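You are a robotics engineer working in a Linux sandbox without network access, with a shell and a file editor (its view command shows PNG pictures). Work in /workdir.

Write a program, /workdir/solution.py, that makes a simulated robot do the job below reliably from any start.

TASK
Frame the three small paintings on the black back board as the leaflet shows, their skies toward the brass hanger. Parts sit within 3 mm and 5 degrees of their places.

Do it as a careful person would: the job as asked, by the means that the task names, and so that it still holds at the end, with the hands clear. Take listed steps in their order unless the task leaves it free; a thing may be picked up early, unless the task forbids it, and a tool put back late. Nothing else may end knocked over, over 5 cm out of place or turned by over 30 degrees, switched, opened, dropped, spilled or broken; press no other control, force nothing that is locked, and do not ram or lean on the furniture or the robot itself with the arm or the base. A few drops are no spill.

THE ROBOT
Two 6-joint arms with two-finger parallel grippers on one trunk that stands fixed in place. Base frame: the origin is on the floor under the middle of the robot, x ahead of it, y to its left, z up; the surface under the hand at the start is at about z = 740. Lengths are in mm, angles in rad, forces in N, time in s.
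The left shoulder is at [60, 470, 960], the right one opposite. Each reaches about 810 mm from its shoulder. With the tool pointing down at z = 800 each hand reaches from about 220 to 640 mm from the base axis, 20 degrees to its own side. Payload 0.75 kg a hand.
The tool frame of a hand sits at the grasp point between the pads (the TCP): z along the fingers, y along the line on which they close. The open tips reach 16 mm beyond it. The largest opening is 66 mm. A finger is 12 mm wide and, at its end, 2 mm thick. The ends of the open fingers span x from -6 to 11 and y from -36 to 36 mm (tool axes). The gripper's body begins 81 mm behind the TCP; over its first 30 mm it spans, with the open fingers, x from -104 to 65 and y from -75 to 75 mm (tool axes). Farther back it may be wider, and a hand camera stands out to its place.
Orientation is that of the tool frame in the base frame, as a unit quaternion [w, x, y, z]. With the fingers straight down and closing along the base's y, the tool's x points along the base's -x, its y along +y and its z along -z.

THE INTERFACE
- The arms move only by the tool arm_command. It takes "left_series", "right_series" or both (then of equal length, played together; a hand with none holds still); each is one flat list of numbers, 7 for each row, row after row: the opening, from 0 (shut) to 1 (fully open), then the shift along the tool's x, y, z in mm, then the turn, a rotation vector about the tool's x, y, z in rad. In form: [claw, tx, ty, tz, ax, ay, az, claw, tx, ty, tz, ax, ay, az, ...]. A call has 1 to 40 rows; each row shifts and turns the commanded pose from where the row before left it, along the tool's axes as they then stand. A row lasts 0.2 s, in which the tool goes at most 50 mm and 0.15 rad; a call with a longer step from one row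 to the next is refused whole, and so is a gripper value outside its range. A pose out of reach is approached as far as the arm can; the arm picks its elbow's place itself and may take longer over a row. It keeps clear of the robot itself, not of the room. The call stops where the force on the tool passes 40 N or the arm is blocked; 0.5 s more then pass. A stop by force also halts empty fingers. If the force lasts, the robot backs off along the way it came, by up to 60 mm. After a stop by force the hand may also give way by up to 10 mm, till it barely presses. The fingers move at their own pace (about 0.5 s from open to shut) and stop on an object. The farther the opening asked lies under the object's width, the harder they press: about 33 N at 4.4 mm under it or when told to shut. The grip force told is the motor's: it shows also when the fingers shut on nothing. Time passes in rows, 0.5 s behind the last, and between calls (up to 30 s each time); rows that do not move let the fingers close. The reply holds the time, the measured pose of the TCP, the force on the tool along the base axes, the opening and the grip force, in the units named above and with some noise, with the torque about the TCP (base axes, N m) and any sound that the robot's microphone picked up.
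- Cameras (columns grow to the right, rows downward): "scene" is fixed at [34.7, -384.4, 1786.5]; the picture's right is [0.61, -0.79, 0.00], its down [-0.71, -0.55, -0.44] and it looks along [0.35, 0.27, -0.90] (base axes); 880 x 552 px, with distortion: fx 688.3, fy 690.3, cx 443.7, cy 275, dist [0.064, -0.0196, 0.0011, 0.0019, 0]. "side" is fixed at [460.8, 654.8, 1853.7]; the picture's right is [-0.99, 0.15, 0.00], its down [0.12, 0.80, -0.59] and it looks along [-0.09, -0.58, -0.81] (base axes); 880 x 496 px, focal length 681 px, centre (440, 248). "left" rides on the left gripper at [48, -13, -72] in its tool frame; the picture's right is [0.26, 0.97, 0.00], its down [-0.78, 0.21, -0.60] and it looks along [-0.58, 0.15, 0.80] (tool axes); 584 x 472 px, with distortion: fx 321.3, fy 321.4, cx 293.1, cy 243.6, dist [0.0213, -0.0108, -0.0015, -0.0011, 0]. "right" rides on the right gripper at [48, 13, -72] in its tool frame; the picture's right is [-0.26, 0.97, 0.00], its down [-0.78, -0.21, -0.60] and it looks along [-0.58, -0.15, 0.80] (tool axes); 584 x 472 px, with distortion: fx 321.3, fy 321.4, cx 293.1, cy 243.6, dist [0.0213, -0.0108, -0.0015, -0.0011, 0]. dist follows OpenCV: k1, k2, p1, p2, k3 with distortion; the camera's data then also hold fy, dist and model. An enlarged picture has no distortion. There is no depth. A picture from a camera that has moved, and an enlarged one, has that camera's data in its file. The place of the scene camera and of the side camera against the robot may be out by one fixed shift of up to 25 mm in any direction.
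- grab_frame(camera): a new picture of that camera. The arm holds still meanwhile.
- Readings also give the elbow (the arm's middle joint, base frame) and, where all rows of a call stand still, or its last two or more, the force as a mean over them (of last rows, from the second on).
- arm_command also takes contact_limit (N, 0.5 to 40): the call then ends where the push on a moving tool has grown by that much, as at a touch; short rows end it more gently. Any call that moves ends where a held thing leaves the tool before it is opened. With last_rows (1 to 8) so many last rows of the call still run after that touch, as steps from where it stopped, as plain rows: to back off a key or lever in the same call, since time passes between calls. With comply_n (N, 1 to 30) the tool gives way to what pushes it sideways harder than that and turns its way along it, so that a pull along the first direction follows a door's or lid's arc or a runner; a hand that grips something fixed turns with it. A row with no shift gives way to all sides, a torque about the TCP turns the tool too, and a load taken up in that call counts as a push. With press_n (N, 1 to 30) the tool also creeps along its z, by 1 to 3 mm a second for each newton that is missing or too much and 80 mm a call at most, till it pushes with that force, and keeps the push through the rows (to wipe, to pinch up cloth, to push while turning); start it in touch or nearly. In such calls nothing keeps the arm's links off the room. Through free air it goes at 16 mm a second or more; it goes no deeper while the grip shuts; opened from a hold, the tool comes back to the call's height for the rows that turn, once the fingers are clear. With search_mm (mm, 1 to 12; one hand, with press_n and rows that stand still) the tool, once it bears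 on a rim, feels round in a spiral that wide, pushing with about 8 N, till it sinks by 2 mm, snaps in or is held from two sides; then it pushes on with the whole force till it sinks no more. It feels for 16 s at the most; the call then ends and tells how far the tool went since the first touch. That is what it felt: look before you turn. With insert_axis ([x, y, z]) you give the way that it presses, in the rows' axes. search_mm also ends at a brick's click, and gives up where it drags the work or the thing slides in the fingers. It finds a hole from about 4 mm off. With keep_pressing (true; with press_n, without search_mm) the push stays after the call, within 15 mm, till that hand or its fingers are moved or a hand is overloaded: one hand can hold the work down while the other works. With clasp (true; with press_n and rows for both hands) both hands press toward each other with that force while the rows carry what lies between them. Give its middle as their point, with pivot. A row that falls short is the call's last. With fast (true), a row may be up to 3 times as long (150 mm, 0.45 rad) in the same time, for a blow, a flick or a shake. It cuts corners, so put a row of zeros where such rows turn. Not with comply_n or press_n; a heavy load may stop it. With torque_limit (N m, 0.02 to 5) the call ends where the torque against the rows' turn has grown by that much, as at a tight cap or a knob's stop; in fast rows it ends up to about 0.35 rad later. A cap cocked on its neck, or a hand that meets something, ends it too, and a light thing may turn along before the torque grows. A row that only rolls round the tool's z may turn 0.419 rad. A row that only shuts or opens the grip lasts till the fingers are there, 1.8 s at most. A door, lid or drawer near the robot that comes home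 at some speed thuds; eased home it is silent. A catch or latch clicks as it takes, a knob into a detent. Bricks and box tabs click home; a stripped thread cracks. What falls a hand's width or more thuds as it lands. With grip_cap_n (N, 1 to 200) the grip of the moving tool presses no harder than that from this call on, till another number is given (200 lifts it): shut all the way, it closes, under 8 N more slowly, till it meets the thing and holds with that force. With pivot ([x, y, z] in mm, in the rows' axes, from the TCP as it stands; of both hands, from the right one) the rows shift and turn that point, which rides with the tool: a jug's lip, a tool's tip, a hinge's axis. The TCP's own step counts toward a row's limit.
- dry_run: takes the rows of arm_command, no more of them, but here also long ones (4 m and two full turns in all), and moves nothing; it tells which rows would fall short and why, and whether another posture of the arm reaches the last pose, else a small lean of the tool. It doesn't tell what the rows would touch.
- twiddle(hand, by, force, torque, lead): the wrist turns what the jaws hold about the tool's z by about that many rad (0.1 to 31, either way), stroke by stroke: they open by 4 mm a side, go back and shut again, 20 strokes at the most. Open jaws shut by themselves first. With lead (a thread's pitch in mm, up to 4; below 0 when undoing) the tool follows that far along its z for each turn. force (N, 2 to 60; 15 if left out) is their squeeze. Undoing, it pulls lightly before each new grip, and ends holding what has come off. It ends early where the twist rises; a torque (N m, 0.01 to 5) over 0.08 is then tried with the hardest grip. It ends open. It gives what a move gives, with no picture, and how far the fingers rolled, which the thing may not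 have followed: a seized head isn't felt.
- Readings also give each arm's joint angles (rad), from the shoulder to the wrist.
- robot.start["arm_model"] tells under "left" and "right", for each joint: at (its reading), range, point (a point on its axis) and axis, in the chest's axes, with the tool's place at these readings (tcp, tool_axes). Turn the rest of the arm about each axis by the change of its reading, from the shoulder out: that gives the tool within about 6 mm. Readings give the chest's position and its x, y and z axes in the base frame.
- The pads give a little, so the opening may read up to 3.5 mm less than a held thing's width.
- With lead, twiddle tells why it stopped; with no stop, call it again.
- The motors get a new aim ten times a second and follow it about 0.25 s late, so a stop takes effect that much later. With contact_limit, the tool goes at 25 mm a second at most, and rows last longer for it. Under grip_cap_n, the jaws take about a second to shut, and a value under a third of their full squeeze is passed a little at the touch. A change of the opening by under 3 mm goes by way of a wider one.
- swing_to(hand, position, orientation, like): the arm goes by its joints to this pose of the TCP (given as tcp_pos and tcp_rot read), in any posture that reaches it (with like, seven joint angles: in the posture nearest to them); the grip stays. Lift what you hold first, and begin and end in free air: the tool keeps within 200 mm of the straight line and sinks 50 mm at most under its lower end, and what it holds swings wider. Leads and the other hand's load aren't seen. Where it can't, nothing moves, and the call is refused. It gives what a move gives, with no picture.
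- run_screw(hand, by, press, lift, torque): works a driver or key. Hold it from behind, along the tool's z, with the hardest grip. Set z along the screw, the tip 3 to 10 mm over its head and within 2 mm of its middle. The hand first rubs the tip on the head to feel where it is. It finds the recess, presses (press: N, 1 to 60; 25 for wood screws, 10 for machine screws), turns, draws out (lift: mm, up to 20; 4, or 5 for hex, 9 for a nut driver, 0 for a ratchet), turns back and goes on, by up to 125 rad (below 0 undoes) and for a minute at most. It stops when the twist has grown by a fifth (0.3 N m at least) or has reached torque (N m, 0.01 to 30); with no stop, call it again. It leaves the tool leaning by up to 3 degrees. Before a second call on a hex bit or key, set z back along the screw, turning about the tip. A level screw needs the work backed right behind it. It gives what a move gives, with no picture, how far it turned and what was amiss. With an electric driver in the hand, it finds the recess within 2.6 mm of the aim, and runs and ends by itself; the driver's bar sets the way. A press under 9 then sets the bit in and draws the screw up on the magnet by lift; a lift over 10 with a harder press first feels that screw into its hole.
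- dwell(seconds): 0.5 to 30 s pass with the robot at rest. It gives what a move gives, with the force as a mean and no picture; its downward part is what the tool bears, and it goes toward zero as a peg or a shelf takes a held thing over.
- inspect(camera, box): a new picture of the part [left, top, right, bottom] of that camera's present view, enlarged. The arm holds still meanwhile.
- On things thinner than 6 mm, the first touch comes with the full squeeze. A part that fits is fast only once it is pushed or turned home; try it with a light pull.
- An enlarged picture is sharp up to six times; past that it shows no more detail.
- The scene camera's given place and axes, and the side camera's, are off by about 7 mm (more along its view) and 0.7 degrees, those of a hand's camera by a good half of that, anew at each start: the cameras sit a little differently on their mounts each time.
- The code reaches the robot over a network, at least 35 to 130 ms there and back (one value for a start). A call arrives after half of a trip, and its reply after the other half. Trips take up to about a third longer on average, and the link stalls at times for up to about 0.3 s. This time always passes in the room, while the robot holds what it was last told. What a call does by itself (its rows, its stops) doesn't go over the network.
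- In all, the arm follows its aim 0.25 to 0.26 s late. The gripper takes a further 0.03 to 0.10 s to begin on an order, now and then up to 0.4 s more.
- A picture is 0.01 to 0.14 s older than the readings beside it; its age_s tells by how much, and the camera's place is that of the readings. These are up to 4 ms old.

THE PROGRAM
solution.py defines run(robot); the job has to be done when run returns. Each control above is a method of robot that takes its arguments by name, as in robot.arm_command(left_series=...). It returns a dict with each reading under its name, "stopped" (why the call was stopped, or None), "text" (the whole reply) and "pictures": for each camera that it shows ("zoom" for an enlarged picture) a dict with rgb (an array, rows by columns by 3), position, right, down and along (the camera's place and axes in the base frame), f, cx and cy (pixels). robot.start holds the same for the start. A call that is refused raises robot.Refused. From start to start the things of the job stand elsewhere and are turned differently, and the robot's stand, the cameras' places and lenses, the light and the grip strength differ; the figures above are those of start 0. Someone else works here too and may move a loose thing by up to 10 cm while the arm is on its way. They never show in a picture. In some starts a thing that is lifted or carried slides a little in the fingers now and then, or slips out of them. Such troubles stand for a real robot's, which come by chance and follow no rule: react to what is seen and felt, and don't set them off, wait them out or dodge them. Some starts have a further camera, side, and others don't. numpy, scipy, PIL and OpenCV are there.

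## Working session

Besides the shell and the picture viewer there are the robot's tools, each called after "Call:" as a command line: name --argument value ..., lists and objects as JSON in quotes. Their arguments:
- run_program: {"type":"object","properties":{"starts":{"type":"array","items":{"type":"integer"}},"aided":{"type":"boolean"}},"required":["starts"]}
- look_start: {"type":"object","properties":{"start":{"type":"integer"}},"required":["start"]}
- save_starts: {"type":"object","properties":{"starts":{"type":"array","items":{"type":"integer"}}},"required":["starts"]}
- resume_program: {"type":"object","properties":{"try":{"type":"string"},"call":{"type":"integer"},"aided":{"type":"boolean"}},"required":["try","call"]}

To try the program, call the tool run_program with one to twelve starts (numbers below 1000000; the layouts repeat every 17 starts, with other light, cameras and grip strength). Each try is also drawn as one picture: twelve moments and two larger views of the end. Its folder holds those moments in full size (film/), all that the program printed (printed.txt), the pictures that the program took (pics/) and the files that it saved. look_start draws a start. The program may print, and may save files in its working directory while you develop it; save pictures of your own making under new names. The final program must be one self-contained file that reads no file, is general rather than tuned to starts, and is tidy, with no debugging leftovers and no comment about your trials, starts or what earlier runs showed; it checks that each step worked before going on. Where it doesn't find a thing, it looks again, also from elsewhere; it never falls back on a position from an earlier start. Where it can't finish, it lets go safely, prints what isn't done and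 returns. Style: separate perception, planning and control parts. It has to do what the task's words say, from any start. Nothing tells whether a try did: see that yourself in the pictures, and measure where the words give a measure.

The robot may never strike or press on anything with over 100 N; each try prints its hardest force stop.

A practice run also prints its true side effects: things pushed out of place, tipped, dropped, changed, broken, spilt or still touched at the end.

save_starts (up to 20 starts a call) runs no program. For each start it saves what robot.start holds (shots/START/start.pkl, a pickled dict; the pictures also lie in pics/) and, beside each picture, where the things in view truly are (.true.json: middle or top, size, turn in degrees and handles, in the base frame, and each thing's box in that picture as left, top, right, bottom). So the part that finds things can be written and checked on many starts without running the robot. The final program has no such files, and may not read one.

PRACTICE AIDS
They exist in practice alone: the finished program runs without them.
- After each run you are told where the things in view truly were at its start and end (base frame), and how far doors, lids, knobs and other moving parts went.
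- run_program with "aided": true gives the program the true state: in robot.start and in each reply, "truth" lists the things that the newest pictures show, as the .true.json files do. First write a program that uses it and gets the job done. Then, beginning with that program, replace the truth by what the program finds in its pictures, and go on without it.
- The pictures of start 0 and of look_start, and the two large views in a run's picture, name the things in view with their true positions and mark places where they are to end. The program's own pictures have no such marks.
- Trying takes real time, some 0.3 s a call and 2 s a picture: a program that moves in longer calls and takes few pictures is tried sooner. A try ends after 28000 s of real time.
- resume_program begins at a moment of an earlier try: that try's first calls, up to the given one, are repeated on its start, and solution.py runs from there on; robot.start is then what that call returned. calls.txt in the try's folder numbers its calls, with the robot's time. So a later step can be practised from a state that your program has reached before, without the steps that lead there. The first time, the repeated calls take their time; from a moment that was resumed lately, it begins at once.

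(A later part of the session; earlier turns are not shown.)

```bash
cd /workdir && cat src/20_kin.py src/30_edges.py
```

```text
# ======================================================================================================
# Kinematics
# ======================================================================================================

SIDES = ("left", "right")
MIRROR = {"left": -1, "right": 1}
SHOULDER = {"left": np.array([60.0, 470.0, 960.0]), "right": np.array([60.0, -470.0, 960.0])}
UPPER_ARM = np.array([59.55, 0.0, 300.0])
FOREARM = 300.0
HAND = 199.75
JOINT_LOW = np.array([-3.05, -1.81, 0.23, -3.05, -1.83, -3.05])
JOINT_HIGH = np.array([3.05, 1.22, 3.10, 3.05, 2.19, 3.05])


def chain(side, joints):
    """The points and axes of the six joints, and the tool's pose."""
    sign = MIRROR[side]
    point, turn, points, axes = SHOULDER[side], np.eye(3), [], []
    links = ((0, 0, 0), UPPER_ARM, (0, 0, FOREARM), (0, 0, 0), (0, 0, 0), (0, 0, HAND))
    for angle, axis, link in zip(joints, "zyyzyz", links):
        points.append(point)
        axes.append(sign * turn[:, 2] if axis == "z" else turn[:, 1])
        turn = turn @ rot(axis, sign * angle if axis == "z" else angle)
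        point = point + turn @ link
    return np.array(points), np.array(axes), pose(point, turn)


def forward(side, joints):
    return chain(side, joints)[2]


def wrist_of(side, tool):
    return tool[..., :3, 3] - HAND * tool[..., :3, 2] - SHOULDER[side]


def joints_for(side, tool):
    """Joint angles for one pose or many, with the elbow up; stretched where a pose is out of reach."""
    sign, (x, y, z) = MIRROR[side], np.moveaxis(wrist_of(side, tool), -1, 0)
    upper, kink = np.linalg.norm(UPPER_ARM), np.arctan2(UPPER_ARM[0], UPPER_ARM[2])
    waist = np.arctan2(y, x)
    bend = np.arccos(np.clip((x * x + y * y + z * z - upper ** 2 - FOREARM ** 2) / (2 * upper * FOREARM), -1, 1))
    lift = np.arctan2(np.hypot(x, y), z) - np.arctan2(FOREARM * np.sin(bend), upper + FOREARM * np.cos(bend))
    rest = rot("y", -lift - bend) @ rot("z", -waist) @ tool[..., :3, :3]
    return np.stack([sign * waist, lift - kink, bend + kink, sign * np.arctan2(rest[..., 1, 2], rest[..., 0, 2]),
                     np.arccos(np.clip(rest[..., 2, 2], -1, 1)),
                     sign * np.arctan2(rest[..., 2, 1], -rest[..., 2, 0])], -1)


def tool_jacobian(side, joints):
    """The tool's step, along its own axes, per radian of each joint."""
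    points, axes, tool = chain(side, joints)
    return np.r_[(np.cross(axes, tool[:3, 3] - points) @ tool[:3, :3]).T, (axes @ tool[:3, :3]).T]


def sharpened(side, joints, tool):
    """Joint angles made more exact by the finer figures for the tool's pose."""
    weight = np.repeat((1 / 0.1, 1 / 0.001), 3)
    system = np.r_[weight[:, None] * tool_jacobian(side, joints), np.eye(6) / 0.002]
    miss = np.r_[weight * difference(forward(side, joints), tool), np.zeros(6)]
    return joints + np.linalg.lstsq(system, miss, rcond=None)[0]


def joints_in(reading, side):
    tool = pose(reading[side + "_tcp_pos"], Rotation.from_quat(np.roll(reading[side + "_tcp_rot"], -1)).as_matrix())
    return sharpened(side, np.delete(np.array(reading[side + "_joint angles"], float), 2), tool)

# ======================================================================================================
# Perception: pictures and the fitting of shapes to their edges
# ======================================================================================================

class Picture:
    """A picture with its camera. Pixel coordinates are those of the camera without its distortion."""

    def __init__(self, name, data):
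        self.name, self.raw = name, np.asarray(data["rgb"])
        self.rgb = self.raw.astype(np.float32)
        self.height, self.width = self.raw.shape[:2]
        self.focal = np.array([data["f"], data.get("fy", data["f"])], float)
        self.centre = np.array([data["cx"], data["cy"]], float)
        self.distortion = np.array(data.get("dist", np.zeros(5)), float)
        axes = Rotation.from_matrix(np.array([data["right"], data["down"], data["along"]], float).T)
        self.told = pose(data["position"], axes.as_matrix())

    def balance(self, gains):
        self.rgb = self.raw.astype(np.float32) * np.float32(gains)

    def project(self, points):
        return points[..., :2] / np.maximum(points[..., 2:], 1e-3) * self.focal + self.centre

    def rays(self, pixels):
        return np.c_[(pixels - self.centre) / self.focal, np.ones(len(pixels))]

    def distort(self, pixels):
        k1, k2, p1, p2, k3 = self.distortion
        x, y = np.moveaxis(np.clip((pixels - self.centre) / self.focal, -1.6, 1.6), -1, 0)
        r2 = x * x + y * y
        radial = 1 + r2 * (k1 + r2 * (k2 + r2 * k3))
        bent = np.stack([x * radial + 2 * p1 * x * y + p2 * (r2 + 2 * x * x),
                         y * radial + p1 * (r2 + 2 * y * y) + 2 * p2 * x * y], -1)
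        return bent * self.focal + self.centre

    def contains(self, pixels, margin=0.0):
        x, y = np.moveaxis(self.distort(pixels), -1, 0)
        return (x > margin) & (x < self.width - margin) & (y > margin) & (y < self.height - margin)

    def sample(self, pixels):
        """Colours at an array of pixels with two or more leading axes."""
        grid = (self.distort(pixels) - 0.5).astype(np.float32).reshape(pixels.shape[0], -1, 2)
        colours = cv2.remap(self.rgb, grid, None, cv2.INTER_LINEAR, borderMode=cv2.BORDER_REPLICATE)
        return colours.reshape(pixels.shape[:-1] + (3,))


class Body:
    """Solids at a pose in a camera's frame. A cover is a body that only hides others."""

    def __init__(self, solids, at, cover=False):
        self.solids, self.at, self.cover = solids, at, cover


def cast_rays(bodies, rays):
    """For each ray from the camera: depth, body, solid, face and expected colour of what it meets first."""
    depth = np.full(len(rays), np.inf)
    owner = np.full((len(rays), 3), -1)
    colour = np.tile(np.array(TABLE_COLOUR, float), (len(rays), 1))
    for b, body in enumerate(bodies):
        origin, local = inverse(body.at)[:3, 3], rays @ body.at[:3, :3]
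        for s, solid in enumerate(body.solids):
            distance, face = solid.cast(origin, local)
            nearer = np.flatnonzero(distance < depth)
            if len(nearer):
                depth[nearer] = distance[nearer]
                owner[nearer] = np.c_[np.full((len(nearer), 2), (b, s)), face[nearer]]
                colour[nearer] = solid.colour_at(face[nearer], origin + local[nearer] * distance[nearer, None])
    return depth, owner, colour


def edge_points(picture, body, spacing):
    """Points along the body's edges that face the camera: place, direction, length in px, solid and faces."""
    eye = inverse(body.at)[:3, 3]
    found = []
    for s, solid in enumerate(body.solids):
        facing = solid.normals @ eye > solid.offsets
        chosen = facing[solid.edge_faces].any(1)
        for edge, faces in zip(solid.edges[chosen], solid.edge_faces[chosen]):
            ends = apply(body.at, edge)
            if ends[:, 2].max() < 20:
                continue
            span = np.array([0.0, 1.0])
            if ends[:, 2].min() < 20:
                span[ends[:, 2].argmin()] = (20 - ends[0, 2]) / (ends[1, 2] - ends[0, 2])
                ends = ends[0] + span[:, None] * (ends[1] - ends[0])
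            chord = np.diff(picture.project(ends), axis=0)[0]
            length = np.hypot(*chord)
            if length < 1.5:
                continue
            count = int(np.ceil(length / spacing))
            along = (np.arange(count) + 0.5) / count
            along = along * ends[0, 2] / (along * ends[0, 2] + (1 - along) * ends[1, 2])
            points = edge[0] + (span[0] + along * (span[1] - span[0]))[:, None] * (edge[1] - edge[0])
            found.append(np.c_[points, np.tile([*chord / length, length / count, s, *faces], (count, 1))])
    table = np.concatenate(found) if found else np.zeros((0, 9))
    return table[picture.contains(picture.project(apply(body.at, table[:, :3])), 4)]


def colour_metric(colours):
    """Colour differences with their grey part weakened, since shadows change that part most."""
    return colours - 0.5 * colours.mean(-1, keepdims=True)


class EdgeSamples:
    """The visible edge points of some bodies, and how well the picture shows each one at an offset across it."""

    STEP = 0.5

    def __init__(self, picture, bodies, wanted, reach, spacing=8.0):
        tables = [edge_points(picture, bodies[b], spacing) for b in wanted]
        table = np.concatenate(tables)
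        body = np.repeat(wanted, [len(t) for t in tables])
        points = np.concatenate([apply(bodies[b].at, t[:, :3]) for b, t in zip(wanted, tables)])
        pixels, normal = picture.project(points), table[:, [4, 3]] * (1, -1)
        probes = pixels[:, None] + normal[:, None] * np.array([-2.5, -0.4, 0.4, 2.5])[:, None]
        depth, owner, colour = cast_rays(bodies, picture.rays(probes.reshape(-1, 2)))
        depth, owner, colour = depth.reshape(-1, 4), owner.reshape(-1, 4, 3), colour.reshape(-1, 4, 3)
        same_body = owner[..., 0] == body[:, None]
        own = same_body & (owner[..., 1] == table[:, 6:7]) & (owner[..., 2:] == table[:, None, 7:9]).any(-1)
        hidden = ~same_body & (depth < points[:, 2:] - 3)
        expected = colour_metric(colour[:, 2] - colour[:, 1])
        wide = colour_metric(colour[:, 3] - colour[:, 0])
        contrast = np.linalg.norm(expected, axis=1)
        keep = own[:, 1:3].any(1) & ~hidden.any(1) & (contrast > 14)
        keep &= (expected * wide).sum(1) > 0.3 * contrast ** 2
        blurred = np.linalg.norm(wide - expected, axis=1)[keep] / contrast[keep]
        self.body, self.local, self.points = body[keep], table[keep, :3], points[keep]
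        self.pixels, self.normal, self.solid = pixels[keep], normal[keep], table[keep, 6].astype(int)
        self.faces = table[keep, 7:9].astype(int)
        self.weight = table[keep, 5] / spacing / (1 + (3 * blurred) ** 2)
        self.offsets = np.arange(-reach, reach + 0.01, self.STEP)
        self.match = self.slope = np.zeros((0, len(self.offsets)))
        if keep.any():
            self._measure(picture, table[keep, 3:5] * table[keep, 5:6], expected[keep], contrast[keep])

    def _measure(self, picture, chord, expected, contrast):
        across = self.pixels[:, None] + self.normal[:, None] * self.offsets[:, None]
        taps = across[:, :, None] + chord[:, None, None] * np.linspace(-0.4, 0.4, 5)[:, None]
        profile = colour_metric(picture.sample(taps).mean(2))
        change = 4.0 * gaussian_filter1d(profile, 0.9 / self.STEP, axis=1, order=1, mode="nearest") / self.STEP
        self.slope = (change * (expected / contrast[:, None])[:, None]).sum(-1) * picture.contains(across, 1.5)
        likeness = np.clip(self.slope / (np.linalg.norm(change, axis=-1) + 1e-6), 0, 1) ** 3
        strength = np.clip(self.slope - 4, 0, None) / (0.5 * contrast[:, None])
        peak = np.zeros(self.slope.shape, bool)
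        peak[:, 1:-1] = (self.slope[:, 1:-1] >= self.slope[:, :-2]) & (self.slope[:, 1:-1] > self.slope[:, 2:])
        self.match = peak * likeness * np.tanh(strength)

    def peaks(self, count=4):
        """Offsets and qualities of the best few edges that the picture shows across each point."""
        index = np.argsort(-self.match, axis=1)[:, :count]
        rows = np.arange(len(index))[:, None]
        inner = np.clip(index, 1, len(self.offsets) - 2)
        before, at, after = (self.slope[rows, inner + k] for k in (-1, 0, 1))
        fine = np.clip(0.5 * (before - after) / np.minimum(before - 2 * at + after, -1e-6), -0.5, 0.5)
        return self.offsets[inner] + fine * self.STEP, self.match[rows, index]

    def sensitivity(self, picture, frame):
        """How far each point moves across its edge, in px, per unit step of the given frame."""
        scale = self.normal * picture.focal / self.points[:, 2:]
        push = np.c_[scale, -(scale * self.points[:, :2]).sum(1) / self.points[:, 2]] @ frame[:3, :3]
        return np.c_[push, np.cross(apply(inverse(frame), self.points), push)]


class Fit:
    """A fitted pose in the camera's frame, how far it can be trusted, and how well the edges agree with it.

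    The support is the share of all edges that agree; the weakest is the lowest such share among the edges
    that fix the pose along its x or its y.
    """

    def __init__(self, at, information=None, samples=None, jacobian=None):
        self.at, self.trust, self.support, self.weakest, self.count = at, np.zeros((6, 6)), 0.0, 0.0, 0.0
        self.samples = samples
        if samples is None:
            return
        self.count = float(samples.weight @ samples.agrees)
        self.support = self.count / samples.weight.sum()
        across = jacobian[:, :2] ** 2 / (jacobian[:, :2] ** 2).sum(1, keepdims=True) > 0.2
        weights = samples.weight[:, None] * across
        self.weakest = ((samples.agrees @ weights + 1) / (weights.sum(0) + 1)).min()
        floor = spread(0.12, 0.08)
        floor[:3, :3] += np.outer(*[0.003 * inverse(at)[:3, 3]] * 2)
        self.trust = np.linalg.solve(np.eye(6) + information @ floor, information)


def search_step(samples, jacobian, mean, covariance, reach):
    """The likeliest step by sampling: rounds of candidates, each drawn around the best of the round before."""
    generator = np.random.default_rng(0)
    rows = np.arange(len(jacobian))
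    root, prior = np.linalg.cholesky(covariance), np.linalg.inv(covariance)
    elite, scale = mean[None], 1.0
    for width in np.geomspace(max(reach / 5, 1.5), 1.0, 5):
        score = gaussian_filter1d(maximum_filter1d(samples.match, int(2 * width) | 1, axis=1), 2 * width, axis=1)
        score = np.pad(score * samples.weight[:, None], ((0, 0), (1, 1)))
        noise = generator.standard_normal((1500, len(mean))) @ root.T
        steps = np.r_[elite, elite[generator.integers(len(elite), size=len(noise))] + scale * noise]
        index = np.clip(np.rint((steps @ jacobian.T + reach) / samples.STEP).astype(int) + 1, 0, score.shape[1] - 1)
        total = score[rows, index].sum(1) - 0.25 * (((steps - mean) @ prior) * (steps - mean)).sum(1)
        elite, scale = steps[np.argsort(-total)[:25]], scale * 0.5
    return elite[0]


def refine_step(samples, jacobian, mean, covariance, step, widths):
    """Robust least squares from a starting step, with soft choices between the edges near each point."""
    offsets, quality = samples.peaks()
    prior = np.linalg.inv(covariance)
    for width in np.repeat(widths, 3):
        miss = offsets - (jacobian @ step)[:, None]
        share = quality * np.exp(-0.5 * (miss / width) ** 2)
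        share /= share.sum(1, keepdims=True) + 0.08
        weight = samples.weight / max(width, 1.2) ** 2
        information = (jacobian * (weight * share.sum(1))[:, None]).T @ jacobian
        pull = jacobian.T @ (weight * (share * miss).sum(1)) + prior @ (mean - step)
        step = step + np.linalg.solve(information + prior, pull)
    miss = offsets - (jacobian @ step)[:, None]
    samples.agrees = ((np.abs(miss) < 1.5) & (quality > 0.2)).any(1)
    samples.found = offsets[np.arange(len(miss)), (quality * np.exp(-0.5 * miss ** 2)).argmax(1)]
    return step, information


def fit_bodies(picture, bodies, wanted, frame, covariance, spacing=8.0):
    """Move the wanted bodies, as one with the given frame, onto their edges in the picture.

    The covariance is that of a step of the frame before the picture is known. The bodies stay where they fit.
    """
    carried = [inverse(frame) @ bodies[b].at for b in wanted]
    current, reach = frame, 8.0
    for stage in range(4):
        samples = EdgeSamples(picture, bodies, wanted, reach, spacing)
        if len(samples.points) < 6:
            return Fit(frame)
        jacobian, mean = samples.sensitivity(picture, current), difference(current, frame)
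        if stage == 0:
            reach = float(np.clip(np.ceil(2.5 * np.sqrt(np.percentile(
                ((jacobian @ covariance) * jacobian).sum(1), 75))) + 3, 6, 60))
            samples = EdgeSamples(picture, bodies, wanted, reach, spacing)
        start = search_step(samples, jacobian, mean, covariance, reach) if stage == 0 else np.zeros(6)
        step, information = refine_step(samples, jacobian, mean, covariance, start,
                                        ((2.5, 1.5), (2.5, 1.5, 1.0), (1.5, 1.0), (1.0, 0.7))[stage])
        current, reach = nudged(current, step), 8.0 if stage == 0 else 5.0
        for b, relative in zip(wanted, carried):
            bodies[b].at = current @ relative
    return Fit(current, information, samples, jacobian)
```

```bash
cd /workdir && cat src/35_search.py src/37_table.py
```

```text
# ======================================================================================================
# Perception: searching a picture for things, and for the free part of the table
# ======================================================================================================

CELL = 4.0


def features(colours):
    red, green, blue = np.moveaxis(np.float32(colours) - np.float32(TABLE_COLOUR), -1, 0)
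    return np.stack([(red + green + blue) / 4, red - green, 0.8 * (blue - (red + green) / 2)], -1)


def plane_points(frame, xs, ys):
    """A grid in the frame's x-y plane, with x along the columns."""
    x, y = np.meshgrid(xs, ys)
    return apply(frame, np.stack([x, y, np.zeros_like(x)], -1))


def top_view(picture, frame, xs, ys, covers=()):
    """The picture as it lies on a plane given in the camera's frame, and where it shows that plane."""
    fine = [np.stack([v - CELL / 4, v + CELL / 4], -1).ravel() for v in (xs, ys)]
    colours = cv2.resize(picture.sample(picture.project(plane_points(frame, *fine))), (len(xs), len(ys)),
                         interpolation=cv2.INTER_AREA)
    points = plane_points(frame, xs, ys)
    seen = picture.contains(picture.project(points), 1) & (points[..., 2] > 20)
    if covers and seen.any():
        seen[seen] = cast_rays(covers, points[seen])[0] > 0.9
    return colours, seen


def table_gains(picture, camera, bodies):
    """Gains that give the table its usual colour in this picture, or None if too little of it shows."""
    x, y = np.meshgrid(np.arange(5.0, picture.width, 10), np.arange(5.0, picture.height, 10))
    pixels = np.c_[x.ravel(), y.ravel()]
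    rays = picture.rays(pixels)
    down = rays @ camera[:3, :3].T
    spots = camera[:3, 3] + down * ((TABLE - camera[2, 3]) / np.minimum(down[:, 2:], -1e-3))
    bare = (np.abs(spots[:, 0] - 480) < 200) & (np.abs(spots[:, 1] + 120) < 480) & np.isinf(cast_rays(bodies, rays)[0])
    colours = picture.sample(pixels[:, None])[bare, 0] + 1.0
    colours = colours[(np.ptp(colours, axis=1) < 0.3 * colours.mean(1)) & (colours.mean(1) > 50)]
    return np.array(TABLE_COLOUR) / np.median(colours, 0) if len(colours) > 150 else None


def template_of(kind, load):
    """A kind's features as seen from straight above with a margin of table, less their mean, then a mask.

    The load lists the kinds that sit on it with their places.
    """
    xs, ys = (CELL / 4 * (np.arange(8 * n + 4) - 4 * n - 1.5) for n in np.ceil(kind.bounds / CELL).astype(int) + 3)
    above = inverse(pose((0, 0, 1e5), np.diag([1.0, -1, -1])))
    rays = plane_points(above, xs, ys).reshape(-1, 3)
    bodies = [Body(kind.solids, above)] + [Body(part.solids, above @ place) for part, place in load]
    colours = cast_rays(bodies, rays / rays[:, 2:])[2].reshape(len(ys), len(xs), 3)
    small = cv2.resize(features(colours), (len(xs) // 4, len(ys) // 4), interpolation=cv2.INTER_AREA)
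    small = cv2.GaussianBlur(small, (0, 0), 0.6)
    return np.dstack([small - small.mean((0, 1)), np.ones(small.shape[:2], np.float32)])


def correlation(spectra, shape, template, yaw):
    """The normalised correlation of a top view with the template turned by yaw, and by yaw plus half a turn."""
    reach = int(np.hypot(*template.shape[:2]) / 2) + 1
    turn = rot("z", -yaw)[:2, :2]
    middle = (np.array(template.shape[1::-1]) - 1) / 2
    turned = cv2.warpAffine(template, np.c_[turn, middle - turn @ (reach, reach)], (2 * reach + 1,) * 2,
                            flags=cv2.INTER_LINEAR | cv2.WARP_INVERSE_MAP)
    layers = np.zeros((4, *shape), np.float32)
    index = np.arange(-reach, reach + 1)
    layers[:, index[:, None], index] = np.moveaxis(turned, -1, 0)
    own, area = rfft2(layers), turned[..., 3].sum()
    sums = irfft2(spectra * own[3], shape)
    energy = np.maximum(sums[3] - (sums[:3] ** 2).sum(0) / area, 0) + 60 * area
    products = irfft2([(spectra[:3] * own[:3].conj()).sum(0), (spectra[:3] * own[:3]).sum(0)], shape)
    return products / np.sqrt(energy * (turned[..., :3] ** 2).sum())


def candidates(picture, camera, kind, load, area, covers):
    """The level poses in the area (x0, x1, y0, y1) at which the picture looks most like a kind, best first."""
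    xs, ys = (low - 140 + CELL * np.arange(next_fast_len(int((high - low + 280) / CELL), real=True))
              for low, high in (area[:2], area[2:]))
    colours, seen = top_view(picture, inverse(camera) @ pose((0, 0, TABLE + 16)), xs, ys, covers)
    view = np.moveaxis(cv2.GaussianBlur(features(colours) * seen[..., None], (0, 0), 0.5), -1, 0)
    spectra = rfft2(np.r_[view, (view ** 2).sum(0, keepdims=True)])
    inside = ((xs >= area[0]) & (xs <= area[1]))[None] & ((ys >= area[2]) & (ys <= area[3]))[:, None]
    template = template_of(kind, load)
    scores = np.stack([correlation(spectra, seen.shape, template, yaw) for yaw in deg(np.arange(0, 180, 5))], 1)
    scores = scores.reshape(-1, *seen.shape)
    best = scores.max(0) * inside
    rows, columns = np.nonzero((best > 0.33) & (best >= cv2.dilate(best, np.ones((9, 9), np.uint8))))
    order = np.argsort(-best[rows, columns])
    return [flat_pose(xs[column], ys[row], TABLE, deg(5) * scores[:, row, column].argmax())
            for row, column in zip(rows[order], columns[order])]


def likeness(picture, bodies, index, kind):
    """How well the colours on and around a body agree with its model (1 at best), and the share in view."""
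    xs, ys = (np.linspace(-half - 7, half + 7, int(np.clip(half, 14, 36))) for half in kind.bounds)
    pixels = picture.project(plane_points(bodies[index].at @ pose((0, 0, 0.8 * kind.height)), xs, ys)).reshape(-1, 2)
    _, owner, expected = cast_rays(bodies, picture.rays(pixels))
    usable = picture.contains(pixels, 1) & ~np.isin(owner[:, 0], [b for b, body in enumerate(bodies) if body.cover])
    if usable.sum() < 30:
        return 0.0, 0.0
    shown, expected = features(picture.sample(pixels[:, None])[usable, 0]), features(expected[usable])
    shown, expected = shown - shown.mean(0), expected - expected.mean(0)
    return (shown * expected).sum() / (np.linalg.norm(shown) * np.linalg.norm(expected) + 1e-6), usable.mean()

def box_distance(points, half):
    """How far points lie outside a rectangle around the origin of their frame."""
    return np.linalg.norm(np.maximum(np.abs(points[..., :2]) - half, 0), axis=-1)


def disc(radius):
    return cv2.getStructuringElement(cv2.MORPH_ELLIPSE, (2 * int(radius / CELL) + 1,) * 2)


class TableMap:
    """Where things can be laid down, and where something unknown and perhaps tall stands on the table."""

    XS, YS = np.arange(120, 960, CELL), np.arange(-900, 700, CELL)

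    def __init__(self, picture, camera, things):
        """The things are pairs of a kind and a pose; the table between them is taken to be free."""
        colours, seen = top_view(picture, inverse(camera) @ pose((0, 0, TABLE)), self.XS, self.YS)
        points = plane_points(np.eye(4), self.XS, self.YS)
        gap = np.min([box_distance(apply(inverse(at), points), kind.bounds) for kind, at in things], 0)
        between = self._hull(gap == 0)
        free = cv2.morphologyEx(np.uint8(self._plain(colours, gap) & seen | between), cv2.MORPH_OPEN, disc(22))
        labels = cv2.connectedComponents(free, connectivity=4)[1]
        free = np.isin(labels, labels[between & (free > 0)])
        rows, columns = np.nonzero(free)
        behind = np.zeros_like(free)
        behind[rows, columns], behind[rows, -1] = True, True
        tall = cv2.erode(np.uint8(self._hull(behind)), disc(30)) & ~free
        self._room, self._depth = (CELL * cv2.distanceTransform(np.uint8(mask), cv2.DIST_L2, 5) for mask in (free, tall))

    @staticmethod
    def _hull(mask):
        return cv2.fillConvexPoly(np.zeros(mask.shape, np.uint8), cv2.convexHull(cv2.findNonZero(np.uint8(mask))), 1) > 0

    @staticmethod
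    def _plain(colours, gap):
        """Where the view shows neither edges nor colour, apart from known things and small stains."""
        edges = cv2.morphologyEx(np.log(colours + 20), cv2.MORPH_GRADIENT, np.ones((3, 3), np.uint8)).max(-1)
        odd = ((edges > 0.075) | (np.ptp(colours, axis=-1) > 0.16 * colours.mean(-1))) & (gap > 20)
        _, labels, boxes, _ = cv2.connectedComponentsWithStats(np.uint8(odd))
        return ~odd | (boxes[:, 2:4].max(1) * CELL < 56)[labels]

    def _look_up(self, table, points):
        index = [np.clip(np.rint((points[..., k] - axis[0]) / CELL).astype(int), 0, len(axis) - 1)
                 for k, axis in enumerate((self.XS, self.YS))]
        return table[index[1], index[0]]

    def room(self, points):
        """The distance from points to the border of the free table."""
        return self._look_up(self._room, points)

    def intrusion(self, points):
        """How far points reach into the space of unknown things, which may lean back as a standing card does."""
        return np.maximum(self._look_up(self._depth, points) - 0.2 * (points[..., 2] - TABLE), 0)
```

```bash
cd /workdir && cat src/40_world.py src/45_eyes.py
```

```text
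# ======================================================================================================
# Perception: the belief about arms, cameras and things
# ======================================================================================================

FIXED_CAMERAS = ("scene", "side")
JOINT_ERROR = np.array([0.02, 0.015, 0.015, 0.045, 0.025, 0.07])
WOBBLE = spread(0.5, 0.12)
LIES_FLAT = spread((1.5, 1.5, 0.15), (0.05, 0.05, 1.5))
MOVED_FLAT = spread((60, 60, 0.15), (0.05, 0.05, 30))
MOVED_ANYHOW = spread((60, 60, 15), (15, 15, 30))


class Thing:
    """A thing is lost, lies loose, is held by a hand, or sits at a place on the board."""

    def __init__(self, kind):
        self.kind, self.known, self.holder, self.place = kind, False, None, None

    @property
    def loose(self):
        return self.known and self.holder is None and self.place is None


class World:
    """A Kalman filter over the arms' joint errors, the cameras' true places and the things' poses.

    Each entry has six numbers. The wobble is what an arm's joint errors leave unexplained near its present
    posture. A held thing's pose is kept in the frame of that hand's camera.
    """

    def __init__(self):
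        self.board = Thing(BOARD)
        self.parts = [Thing(kind) for step in STEPS for kind, _ in step]
        self.things = [self.board] + self.parts
        keys = self.things + list(itertools.product(("joints", "wobble"), SIDES)) + list(SIDES + FIXED_CAMERAS)
        self.rows = {key: slice(6 * i, 6 * i + 6) for i, key in enumerate(keys)}
        self.value = {key: np.eye(4) for key in keys}
        self.covariance = np.eye(6 * len(keys))
        self.read_joints, self.opening = {}, {}
        for side in SIDES:
            self.reset(("joints", side), np.zeros(6), np.diag(JOINT_ERROR ** 2))
            self.reset(("wobble", side), np.eye(4), WOBBLE)
            self.reset(side, CAMERA_MOUNT[side], spread(3.5, 0.3))
        for name in FIXED_CAMERAS:
            self.reset(name, np.eye(4), spread(16, 0.7))

    def reset(self, key, value, covariance):
        rows = self.rows[key]
        self.covariance[rows], self.covariance[:, rows] = 0, 0
        self.value[key], self.covariance[rows, rows] = value, covariance

    def loosen(self, key, covariance):
        self.covariance[self.rows[key], self.rows[key]] += covariance

    def note_reading(self, side, joints, opening):
        """Take in an arm's reading; its wobble is forgotten as it moves."""
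        key = ("wobble", side)
        kept = np.exp(-np.abs(joints - self.read_joints.get(side, joints)).max() / 0.2)
        self.covariance[self.rows[key]] *= kept
        self.covariance[:, self.rows[key]] *= kept
        self.loosen(key, (1 - kept ** 2) * WOBBLE)
        self.value[key] = nudged(np.eye(4), kept * difference(np.eye(4), self.value[key]))
        self.read_joints[side], self.opening[side] = joints, opening

    def tool(self, side):
        return forward(side, self.read_joints[side] + self.value["joints", side]) @ self.value["wobble", side]

    def joints_to_read(self, side, tool):
        """What an arm's joints read when its tool truly is at a pose."""
        return joints_for(side, tool @ inverse(self.value["wobble", side])) - self.value["joints", side]

    def camera(self, picture):
        return (self.tool(picture.name) if picture.name in SIDES else picture.told) @ self.value[picture.name]

    def in_hand(self, thing):
        return self.value[thing.holder] @ self.value[thing]

    def pose_of(self, thing):
        if thing.holder:
            return self.tool(thing.holder) @ self.in_hand(thing)
        return self.value[thing] if thing.place is None else self.value[self.board] @ thing.place

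    def lay(self, thing, at, covariance):
        thing.known, thing.holder, thing.place = True, None, None
        self.reset(thing, at, covariance)

    def hold(self, thing, side, in_hand, covariance):
        thing.known, thing.holder, thing.place = True, side, None
        self.reset(thing, inverse(self.value[side]) @ in_hand, covariance)

    def expect(self, picture, thing):
        """The thing's pose in the picture's camera, and how a step of that pose follows from the entries."""
        name, camera = picture.name, self.camera(picture)
        at = inverse(camera) @ self.pose_of(thing)
        slope = np.zeros((6, len(self.covariance)))
        slope[:, self.rows[thing]] = np.eye(6)
        if thing.holder != name:
            slope[:, self.rows[name]] = -adjoint(inverse(at))
            if name in SIDES:
                by_tool = -adjoint(inverse(self.value[name] @ at))
                slope[:, self.rows["wobble", name]] = by_tool
                slope[:, self.rows["joints", name]] = by_tool @ tool_jacobian(
                    name, self.read_joints[name] + self.value["joints", name])
        return at, slope

    def doubt(self, picture, thing):
        slope = self.expect(picture, thing)[1]
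        return slope @ self.covariance @ slope.T

    def surprise(self, picture, thing, fit):
        """The squared number of standard deviations between a fit and what was expected."""
        miss = difference(self.expect(picture, thing)[0], fit.at)
        return miss @ np.linalg.solve(np.eye(6) + fit.trust @ self.doubt(picture, thing), fit.trust @ miss)

    def absorb(self, expectation, fit):
        """Update all entries by a fit; the expectation is a function that gives a pose and its slope."""
        before, change = dict(self.value), np.zeros(len(self.covariance))
        for _ in range(3):
            at, slope = expectation()
            shared = self.covariance @ slope.T
            gain = shared @ np.linalg.solve(np.eye(6) + fit.trust @ slope @ shared, fit.trust)
            change = gain @ (difference(at, fit.at) + slope @ change)
            for key, rows in self.rows.items():
                old = before[key]
                self.value[key] = old + change[rows] if old.ndim == 1 else nudged(old, change[rows])
        self.covariance -= gain @ shared.T
        self.covariance = (self.covariance + self.covariance.T) / 2

WORK_AREA = (190, 830, -760, 540)


class Eyes:
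    """Takes pictures, fits the things' shapes to them and passes what it finds on to the world."""

    def __init__(self, robot, world):
        self.robot, self.world = robot, world
        self.gains = {name: np.ones(3) for name in SIDES + FIXED_CAMERAS}
        self.fixed = [name for name in FIXED_CAMERAS if name in robot.start["pictures"]]
        self.tool_in_camera = {}
        for side in SIDES:
            picture = self.prepare(Picture(side, robot.start["pictures"][side]))
            self.tool_in_camera[side] = inverse(picture.told) @ forward(side, world.read_joints[side])
            self.calibrate(picture)

    def take(self, name):
        """A new picture. That of a hand also tells where the arm has come to rest since its last reading."""
        world, picture = self.world, Picture(name, self.robot.grab_frame(camera=name)["pictures"][name])
        if name in SIDES:
            tool = picture.told @ self.tool_in_camera[name]
            world.note_reading(name, sharpened(name, world.read_joints[name], tool), world.opening[name])
        return self.prepare(picture)

    def prepare(self, picture):
        gains = table_gains(picture, self.world.camera(picture), list(self.bodies(picture).values()))
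        if gains is not None:
            self.gains[picture.name] = gains
        picture.balance(self.gains[picture.name])
        return picture

    def zoom(self, picture, points):
        """An enlarged picture of some points given in the camera's frame; the same picture if they lie outside."""
        pixels = picture.distort(picture.project(points))
        size = np.array([picture.width, picture.height])
        half = size * min(max((np.ptp(pixels, axis=0) / size).max(), 1 / 6), 1) / 2
        middle = np.clip((pixels.min(0) + pixels.max(0)) / 2, half, size - half)
        box = [float(value) for value in np.r_[np.ceil(middle - half), np.floor(middle + half)]]
        zoom = Picture(picture.name, self.robot.inspect(camera=picture.name, box=box)["pictures"]["zoom"])
        zoom.balance(self.gains[picture.name])
        return zoom

    def close_up(self, picture, kind, at, margin):
        """A picture fit for measuring a kind at a pose: a fixed camera's is enlarged, a hand's is good as it is."""
        if picture.name in SIDES:
            return picture
        x, y = kind.bounds + margin
        return self.zoom(picture, apply(at, ring(rectangle(-x, x, -y, y), 10)))

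    def bodies(self, picture):
        """All known things in the camera's frame, and the fingers of the hand that bears the camera."""
        world, back = self.world, inverse(self.world.camera(picture))
        bodies = {thing: Body(thing.kind.solids, back @ world.pose_of(thing), thing.holder is not None)
                  for thing in world.things if thing.known}
        if picture.name in SIDES:
            bodies[picture.name] = Body(fingers(world.opening[picture.name]), inverse(world.value[picture.name]), True)
        return bodies

    def load_of(self, thing):
        return [part for part in self.world.parts if part.place is not None] if thing is self.world.board else []

    def fit(self, picture, thing, at, covariance):
        """Fit a thing, with what sits on it, from a starting pose; the fit also gets a likeness and a share in view."""
        bodies = self.bodies(picture)
        own = [Body(thing.kind.solids, at)] + [Body(part.kind.solids, at @ part.place) for part in self.load_of(thing)]
        everything = own + [body for key, body in bodies.items() if key is not thing and key not in self.load_of(thing)]
        fit = fit_bodies(picture, everything, list(range(len(own))), at, covariance)
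        fit.likeness, fit.in_view = likeness(picture, everything, 0, thing.kind)
        return fit

    def accept(self, picture, thing, fit):
        """Take in a fit. If it is too surprising, the thing rather than the camera is held to have moved."""
        world = self.world
        for movement in (MOVED_FLAT, MOVED_ANYHOW):
            if world.surprise(picture, thing, fit) > 36:
                world.loosen(thing, movement)
        world.absorb(lambda: world.expect(picture, thing), fit)

    def track(self, picture, thing, widths=(spread(0.7, 0.5), spread((7, 7, 2), (2, 2, 4)))):
        """Refine a thing's pose where it is expected. Returns whether the picture shows it there."""
        at, doubt = self.world.expect(picture, thing)[0], self.world.doubt(picture, thing)
        for width in widths:
            fit = self.fit(picture, thing, at, 2 * doubt + width)
            if fit.support > 0.62 and fit.weakest > (0.3 if thing.holder else 0.5) and fit.count > 12:
                self.accept(picture, thing, fit)
                return True
        return False

    def in_view(self, picture, thing):
        """The share of a thing that the picture should show."""
        bodies = self.bodies(picture)
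        return likeness(picture, list(bodies.values()), list(bodies).index(thing), thing.kind)[1]

    def find(self, picture, thing, area=WORK_AREA):
        """Search a picture for a thing, away from the other known things of its shape. Returns whether it is found."""
        world, camera = self.world, self.world.camera(picture)
        covers = [body for body in self.bodies(picture).values() if body.cover]
        load = [(part.kind, part.place) for part in self.load_of(thing)]
        others = [other for other in world.parts if other.known and other is not thing and thing is not world.board]
        guesses = [guess for guess in candidates(picture, camera, thing.kind, load, area, covers) if all(
            box_distance(apply(inverse(world.pose_of(other)), guess[:3, 3]), other.kind.half) > 2 for other in others)]
        for guess in guesses[:4]:
            at = inverse(camera) @ guess
            close = self.close_up(picture, thing.kind, at, 25)
            tilt = 0.8 if picture.name in FIXED_CAMERAS else 2.0
            fits = [self.fit(close, thing, at @ flat_pose(0, 0, 0, flip), spread((5, 5, 8), (tilt, tilt, 2.5)))
                    for flip in (0, np.pi)]
            fit = max(fits, key=lambda fit: fit.support * fit.weakest * fit.likeness)
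            if fit.support > 0.65 and fit.weakest > 0.62 and fit.likeness > 0.55 and (fit.in_view > 0.7 or fit.count > 120):
                found = flattened(camera @ fit.at, TABLE)
                if not thing.known or abs(wrap(yaw_of(found) - yaw_of(world.pose_of(thing)))) > deg(20):
                    world.lay(thing, found, MOVED_FLAT)
                self.accept(close, thing, fit)
                return True
        return False

    def calibrate(self, picture):
        """Find where a hand's camera truly sits from the outline of the fingers in its picture."""
        world, side = self.world, picture.name
        solids, at = fingers(world.opening[side]), inverse(world.value[side])
        edges = EdgeSamples(picture, [Body(solids, at)], [0], 1.0)
        inward = cast_rays([Body(solids, at)], picture.rays(edges.pixels + edges.normal))[1][:, 0] == 0
        outward, wedge = edges.normal * np.where(inward, -1, 1)[:, None], edges.solid < 2
        shift = np.zeros(3)
        for step, gap in ((2.0, 6), (0.7, 2.5)):
            shifts = shift + step * np.array(list(itertools.product(range(-6, 7), repeat=3)))
            pixels = picture.project(apply(at, edges.local[wedge] + shifts[:, None]))
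            outer, inner = (picture.sample(pixels + sign * gap * outward[wedge]).mean(-1) for sign in (1, -1))
            contrast = np.tanh(3 * (outer - inner) / (outer + inner + 10)) * picture.contains(pixels, gap)
            shift = shifts[contrast.sum(1).argmax()]
        at = at @ pose(shift)
        fit = fit_bodies(picture, [Body(solids[:2], at), Body(solids[2:], at)], [0], at, spread(1.0, 0.3))
        fit.trust = np.linalg.solve(np.eye(6) + fit.trust @ spread(0.5, 0.5), fit.trust)

        def expectation():
            slope = np.zeros((6, len(world.covariance)))
            slope[:, world.rows[side]] = -adjoint(world.value[side])
            return inverse(world.value[side]), slope

        if fit.support > 0.6:
            world.absorb(expectation, fit)
        return fit.support > 0.6
```

```bash
cd /workdir && cat src/50_plan.py
```

```text
# ======================================================================================================
# Planning
# ======================================================================================================

REACH = 594.0
PLATFORM_FRONT, PLATFORM_TOP = 178.0, 844.0
FINGERS_DOWN = np.diag([-1.0, 1, -1])
HAND_OUTLINE = np.array([(x, sign * y, z) for sign in (1, -1) for x, y, z in (
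    (-108, 26, -81), (-108, 26, -130), (-35, 72, -81), (35, 72, -81), (68, 34, -60), (0, 50, -200))], float)
TRANSFER_COST = 3.0


class Grasps:
    """Ways to take a thing across its width: tool poses in the thing's frame, and what each one costs."""

    def __init__(self, width, centres, offsets, tip_height, leans=(0, 10, 18, 25, 31)):
        self.width, self.opening = width, min(66.0, width + 16)
        tools, costs = [], []
        signed = sorted({sign * lean for lean in leans for sign in (1, -1)})
        for centre, offset, lean, flip in itertools.product(centres, offsets, deg(signed), (0, np.pi)):
            turn = rot("z", flip) @ FINGERS_DOWN @ rot("y", lean)
            tip = np.array([(-2.4, 0, FINGER_TIP), (7.6, 0, FINGER_TIP)]) @ turn.T
            middle = turn @ (2.6, 0, 9.0)
            tools.append(centre @ pose((offset - middle[0], 0, tip_height - tip[:, 2].min()), turn))
            costs.append(2.0 * (lean / deg(30)) ** 2 + 0.4 * abs(lean) / deg(30) + 0.8 * (offset / max(offsets)) ** 2)
        self.tools, self.costs = np.array(tools), np.array(costs)


GRASPS = {kind: Grasps(54, [np.eye(4)], (-22, -11, 0, 11, 22), 4.5) for kind in PAINTINGS}
GRASPS[LONG] = Grasps(22, [np.eye(4)], (-44, -22, 0, 22, 44), 4.5, (0, 10, 18, 25))
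GRASPS[SHORT] = Grasps(22, [np.eye(4)], (-30, -15, 0, 15, 30), 4.5, (0, 10, 18, 25))
GRASPS[BOARD] = Grasps(39.3, [place for _, place in STEPS[0]], (-24, 0, 24), 0.5, (0, 12, 22, 30))


def outline_of(kind, spacing=24.0):
    """Points around a kind's foot."""
    corners = rectangle(-kind.half[0], kind.half[0], -kind.half[1], kind.half[1])
    sides = [np.linspace(a, b, int(np.ceil(np.linalg.norm(b - a) / spacing)), endpoint=False)
             for a, b in zip(corners, np.roll(corners, -1, 0))]
    if kind is BOARD:
        sides.append([(-14, kind.bounds[1]), (14, kind.bounds[1])])
    return ring(np.concatenate(sides), 0)


def gap_between(kind, poses, other_kind, other_pose):
    """The distance between the feet of a kind at many poses and another at one pose; zero if they overlap."""
    relative = inverse(other_pose) @ poses
    return np.minimum(box_distance(apply(relative, outline_of(kind)), other_kind.half).min(-1),
                      box_distance(apply(inverse(relative), outline_of(other_kind)), kind.half).min(-1))


def blend(start, end, share):
    """Level poses part of the way from start to end."""
    place = start[..., :3, 3] + share * (end[..., :3, 3] - start[..., :3, 3])
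    return pose(place, rot("z", yaw_of(start) + share * wrap(yaw_of(end) - yaw_of(start))))


def within_reach(side, tool, reach=REACH - 6):
    """The pose, drawn level toward the shoulder as far as the arm needs."""
    wrist = wrist_of(side, tool)
    excess = 1 - np.sqrt(reach ** 2 - wrist[2] ** 2) / np.hypot(*wrist[:2])
    return pose(-max(excess, 0) * wrist * (1, 1, 0)) @ tool


class Move:
    """Take a thing with one hand and one grasp, and bring it to a place on the board or a pose on the table."""

    def __init__(self, cost, thing, side, grasp, place=None, spot=None):
        self.cost, self.thing, self.side, self.grasp, self.place, self.spot = cost, thing, side, grasp, place, spot


class Planner:
    """Chooses where the board is to lie, and which hand brings each part there in what way."""

    def __init__(self, world, table):
        self.world, self.table = world, table

    def crowding(self, points):
        """How far points reach into the robot's platform or into unknown things."""
        platform = np.minimum(PLATFORM_FRONT + 8 - points[..., 0], PLATFORM_TOP + 8 - points[..., 2])
        return np.maximum(platform, self.table.intrusion(points)).max(-1)

    def strain(self, side, tools, margin=0.0):
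        """The cost of having the tool at these poses; inf where it can't be."""
        stretch = np.linalg.norm(wrist_of(side, tools), axis=-1) + margin
        cost = np.full(stretch.shape, np.inf)
        near = (stretch < REACH) & (stretch > 230)
        tools = tools[near]
        crowding = self.crowding(apply(tools, HAND_OUTLINE)) + margin / 2
        crowding = np.maximum(crowding - margin / 2, 0)
        usable = (np.abs(joints_for(side, tools)[:, 5]) < 2.85 - margin / 100) & (crowding < 25)
        cost[near] = np.where(usable, np.maximum(stretch[near] - 560, 0) / 60 + crowding / 5, np.inf)
        return cost

    def strains(self, kind, poses, margin=0.0):
        """The strain for each pose of a thing, each hand and each grasp."""
        tools = poses[..., None, :, :] @ GRASPS[kind].tools
        return np.stack([self.strain(side, tools, margin) for side in SIDES], -2)

    def pick_costs(self, thing):
        """The cost of taking a thing where it lies, for each hand and grasp."""
        grasps, at = GRASPS[thing.kind], self.world.pose_of(thing)
        outer = grasps.opening / 2
        tips = apply(at @ grasps.tools, [(x, sign * y, z) for sign in (1, -1) for x, y, z in (
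            (-8, outer + 8, 0), (12, outer + 8, 0), (2, outer, 15))])
        cost = grasps.costs.copy()
        for other in self.neighbours(thing):
            gap = box_distance(apply(inverse(self.world.pose_of(other)), tips.reshape(-1, 3)), other.kind.half)
            cost += np.maximum(3 - gap.reshape(len(cost), -1).min(1), 0)
        return self.strains(thing.kind, at) + cost

    def neighbours(self, thing):
        return [other for other in self.world.things if other is not thing and other.loose]

    def open_places(self):
        """For each of the leaflet's steps, the kinds and places that are still empty."""
        filled = [part.place for part in self.world.parts if part.place is not None]
        steps = [[(kind, place) for kind, place in step if not any(place is other for other in filled)]
                 for step in STEPS]
        return [step for step in steps if step]

    def spots(self, kind, spacing, turns):
        """Level poses at which a kind lies wholly on the free table."""
        x, y, yaw = np.meshgrid(np.arange(240, 640, spacing), np.arange(-560, 400, spacing),
                                np.arange(turns) * 2 * np.pi / turns)
        poses = flat_pose(x.ravel(), y.ravel(), TABLE, yaw.ravel())
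        return poses[self.table.room(apply(poses, outline_of(kind))).min(-1) > (10 if kind is BOARD else 22)]

    def fetch_cost(self, pick, put):
        """The cost of filling a place: in one go where a grasp suits both ends, else by way of the table."""
        best = pick.min()
        relayed = 2 * TRANSFER_COST + 1 + min(best, 3) + put.min((-1, -2))
        return np.minimum(TRANSFER_COST + (pick + put).min((-1, -2)), relayed)

    def job_cost(self, boards, margin):
        """For each pose of the board, the cost of bringing all the parts that are still missing."""
        total, places = np.zeros(len(boards)), sum(self.open_places(), [])
        for kind in {kind for kind, _ in places}:
            picks = [self.pick_costs(part) for part in self.world.parts if part.kind is kind and part.loose]
            picks += [np.full((2, len(GRASPS[kind].costs)), np.inf)] * 2
            puts = [self.strains(kind, boards @ place, margin) for wanted, place in places if wanted is kind]
            total += np.min([sum(self.fetch_cost(pick, put + np.where(np.isinf(pick), GRASPS[kind].costs, 0))
                                 for pick, put in zip(order, puts))
                             for order in itertools.permutations(picks[:len(puts)])], 0)
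        return total

    def swept_gap(self, start, ends, part):
        at = self.world.pose_of(part)
        return np.min([gap_between(BOARD, blend(start, ends, share), part.kind, at)
                       for share in np.linspace(0.2, 1, 5)], 0)

    def board_move(self):
        """The drag that makes the rest of the job cheapest, or None if the board lies well enough."""
        world = self.world
        start = world.pose_of(world.board)
        ends = self.spots(BOARD, 20, 24)
        ends = ends[(np.linalg.norm(ends[:, :2, 3] - start[:2, 3], axis=1) < 260) & (ends[:, 0, 3] < 520)
                    & (np.abs(wrap(yaw_of(ends) - yaw_of(start))) < deg(100))]
        loaded = any(part.place is not None for part in world.parts)
        cost = (TRANSFER_COST * (2 if loaded else 1) + np.linalg.norm(ends[:, :2, 3] - start[:2, 3], axis=1) / 150
                + np.abs(wrap(yaw_of(ends) - yaw_of(start))) / deg(90))
        for part in self.neighbours(world.board):
            gap = self.swept_gap(start, ends, part)
            rest = gap_between(BOARD, ends, part.kind, world.pose_of(part))
            cost += np.where((gap < 8) | (rest < 16), TRANSFER_COST + 1, 0)
        drags = self.pick_costs_of_board() + self.strains(BOARD, ends, 4) + self.strains(BOARD, blend(start, ends, 0.5)) / 9
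        cost += 0.6 * drags.min((-1, -2))
        usable = np.flatnonzero(cost < 18)
        if len(usable) == 0:
            return None
        cost = cost[usable] + self.job_cost(ends[usable], 8)
        best = usable[cost.argmin()]
        if not cost.min() < self.job_cost(start[None], 0)[0]:
            return None
        side, grasp = np.unravel_index(drags[best].argmin(), drags[best].shape)
        return Move(cost.min(), world.board, SIDES[side], GRASPS[BOARD].tools[grasp], spot=ends[best])

    def pick_costs_of_board(self):
        return self.strains(BOARD, self.world.pose_of(self.world.board)) + GRASPS[BOARD].costs

    def in_the_way(self, end):
        """The loose parts that the board would meet on its way to a pose."""
        start = self.world.pose_of(self.world.board)
        return [part for part in self.neighbours(self.world.board) if self.swept_gap(start, end, part) < 8
                or gap_between(BOARD, end, part.kind, self.world.pose_of(part)) < 16]

    def lay_aside(self, part, board, places):
        """The move to a free spot from which the part can best reach one of these places on a board."""
        world, kind = self.world, part.kind
        start, at = world.pose_of(world.board), world.pose_of(part)
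        spots = self.spots(kind, 25, 16)
        for other_kind, other in ([(other.kind, world.pose_of(other)) for other in self.neighbours(part)]
                                  + [(BOARD, blend(start, board, share)) for share in (0.33, 0.67, 1)]):
            spots = spots[gap_between(kind, spots, other_kind, other) > 24]
        if len(spots) == 0:
            return None
        there = self.strains(kind, spots, 6)
        first = self.pick_costs(part) + there
        onward = np.min([self.fetch_onward(there + GRASPS[kind].costs, self.strains(kind, board @ place, 2))
                         for place in places], 0)
        cost = first.min((-1, -2)) + onward + np.linalg.norm(spots[:, :2, 3] - at[:2, 3], axis=1) / 500
        cost += np.abs(wrap(yaw_of(spots) - yaw_of(at))) / 8
        best = cost.argmin()
        if np.isinf(cost[best]):
            return None
        side, grasp = np.unravel_index(first[best].argmin(), first[best].shape)
        return Move(2 * TRANSFER_COST + cost[best], part, SIDES[side], GRASPS[kind].tools[grasp], spot=spots[best])

    @staticmethod
    def fetch_onward(picks, put):
        return np.minimum((picks + put).min((-1, -2)), picks.min((-1, -2)) + 2 * TRANSFER_COST + min(put.min(), 3))

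    def part_move(self):
        """The cheapest move toward a place of the leaflet's present step, or None if no part can be taken."""
        board, moves = self.world.pose_of(self.world.board), []
        for kind, place in self.open_places()[0]:
            put = self.strains(kind, board @ place)
            for part in (part for part in self.world.parts if part.kind is kind and part.loose):
                direct = TRANSFER_COST + self.pick_costs(part) + put
                side, grasp = np.unravel_index(direct.argmin(), direct.shape)
                moves.append(Move(direct.min(), part, SIDES[side], GRASPS[kind].tools[grasp], place=place))
        moves.sort(key=lambda move: move.cost)
        if moves and moves[0].cost > 2 * TRANSFER_COST:
            moves += [self.lay_aside(move.thing, board, [move.place]) for move in list(moves)]
        moves = [move for move in moves if move and np.isfinite(move.cost)]
        return min(moves, key=lambda move: move.cost, default=None)

    def next_move(self):
        drag = self.board_move()
        if drag is None:
            return self.part_move()
        for part in self.in_the_way(drag.spot):
            places = [place for kind, place in sum(self.open_places(), []) if kind is part.kind]
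            return self.lay_aside(part, drag.spot, places)
        return drag
```

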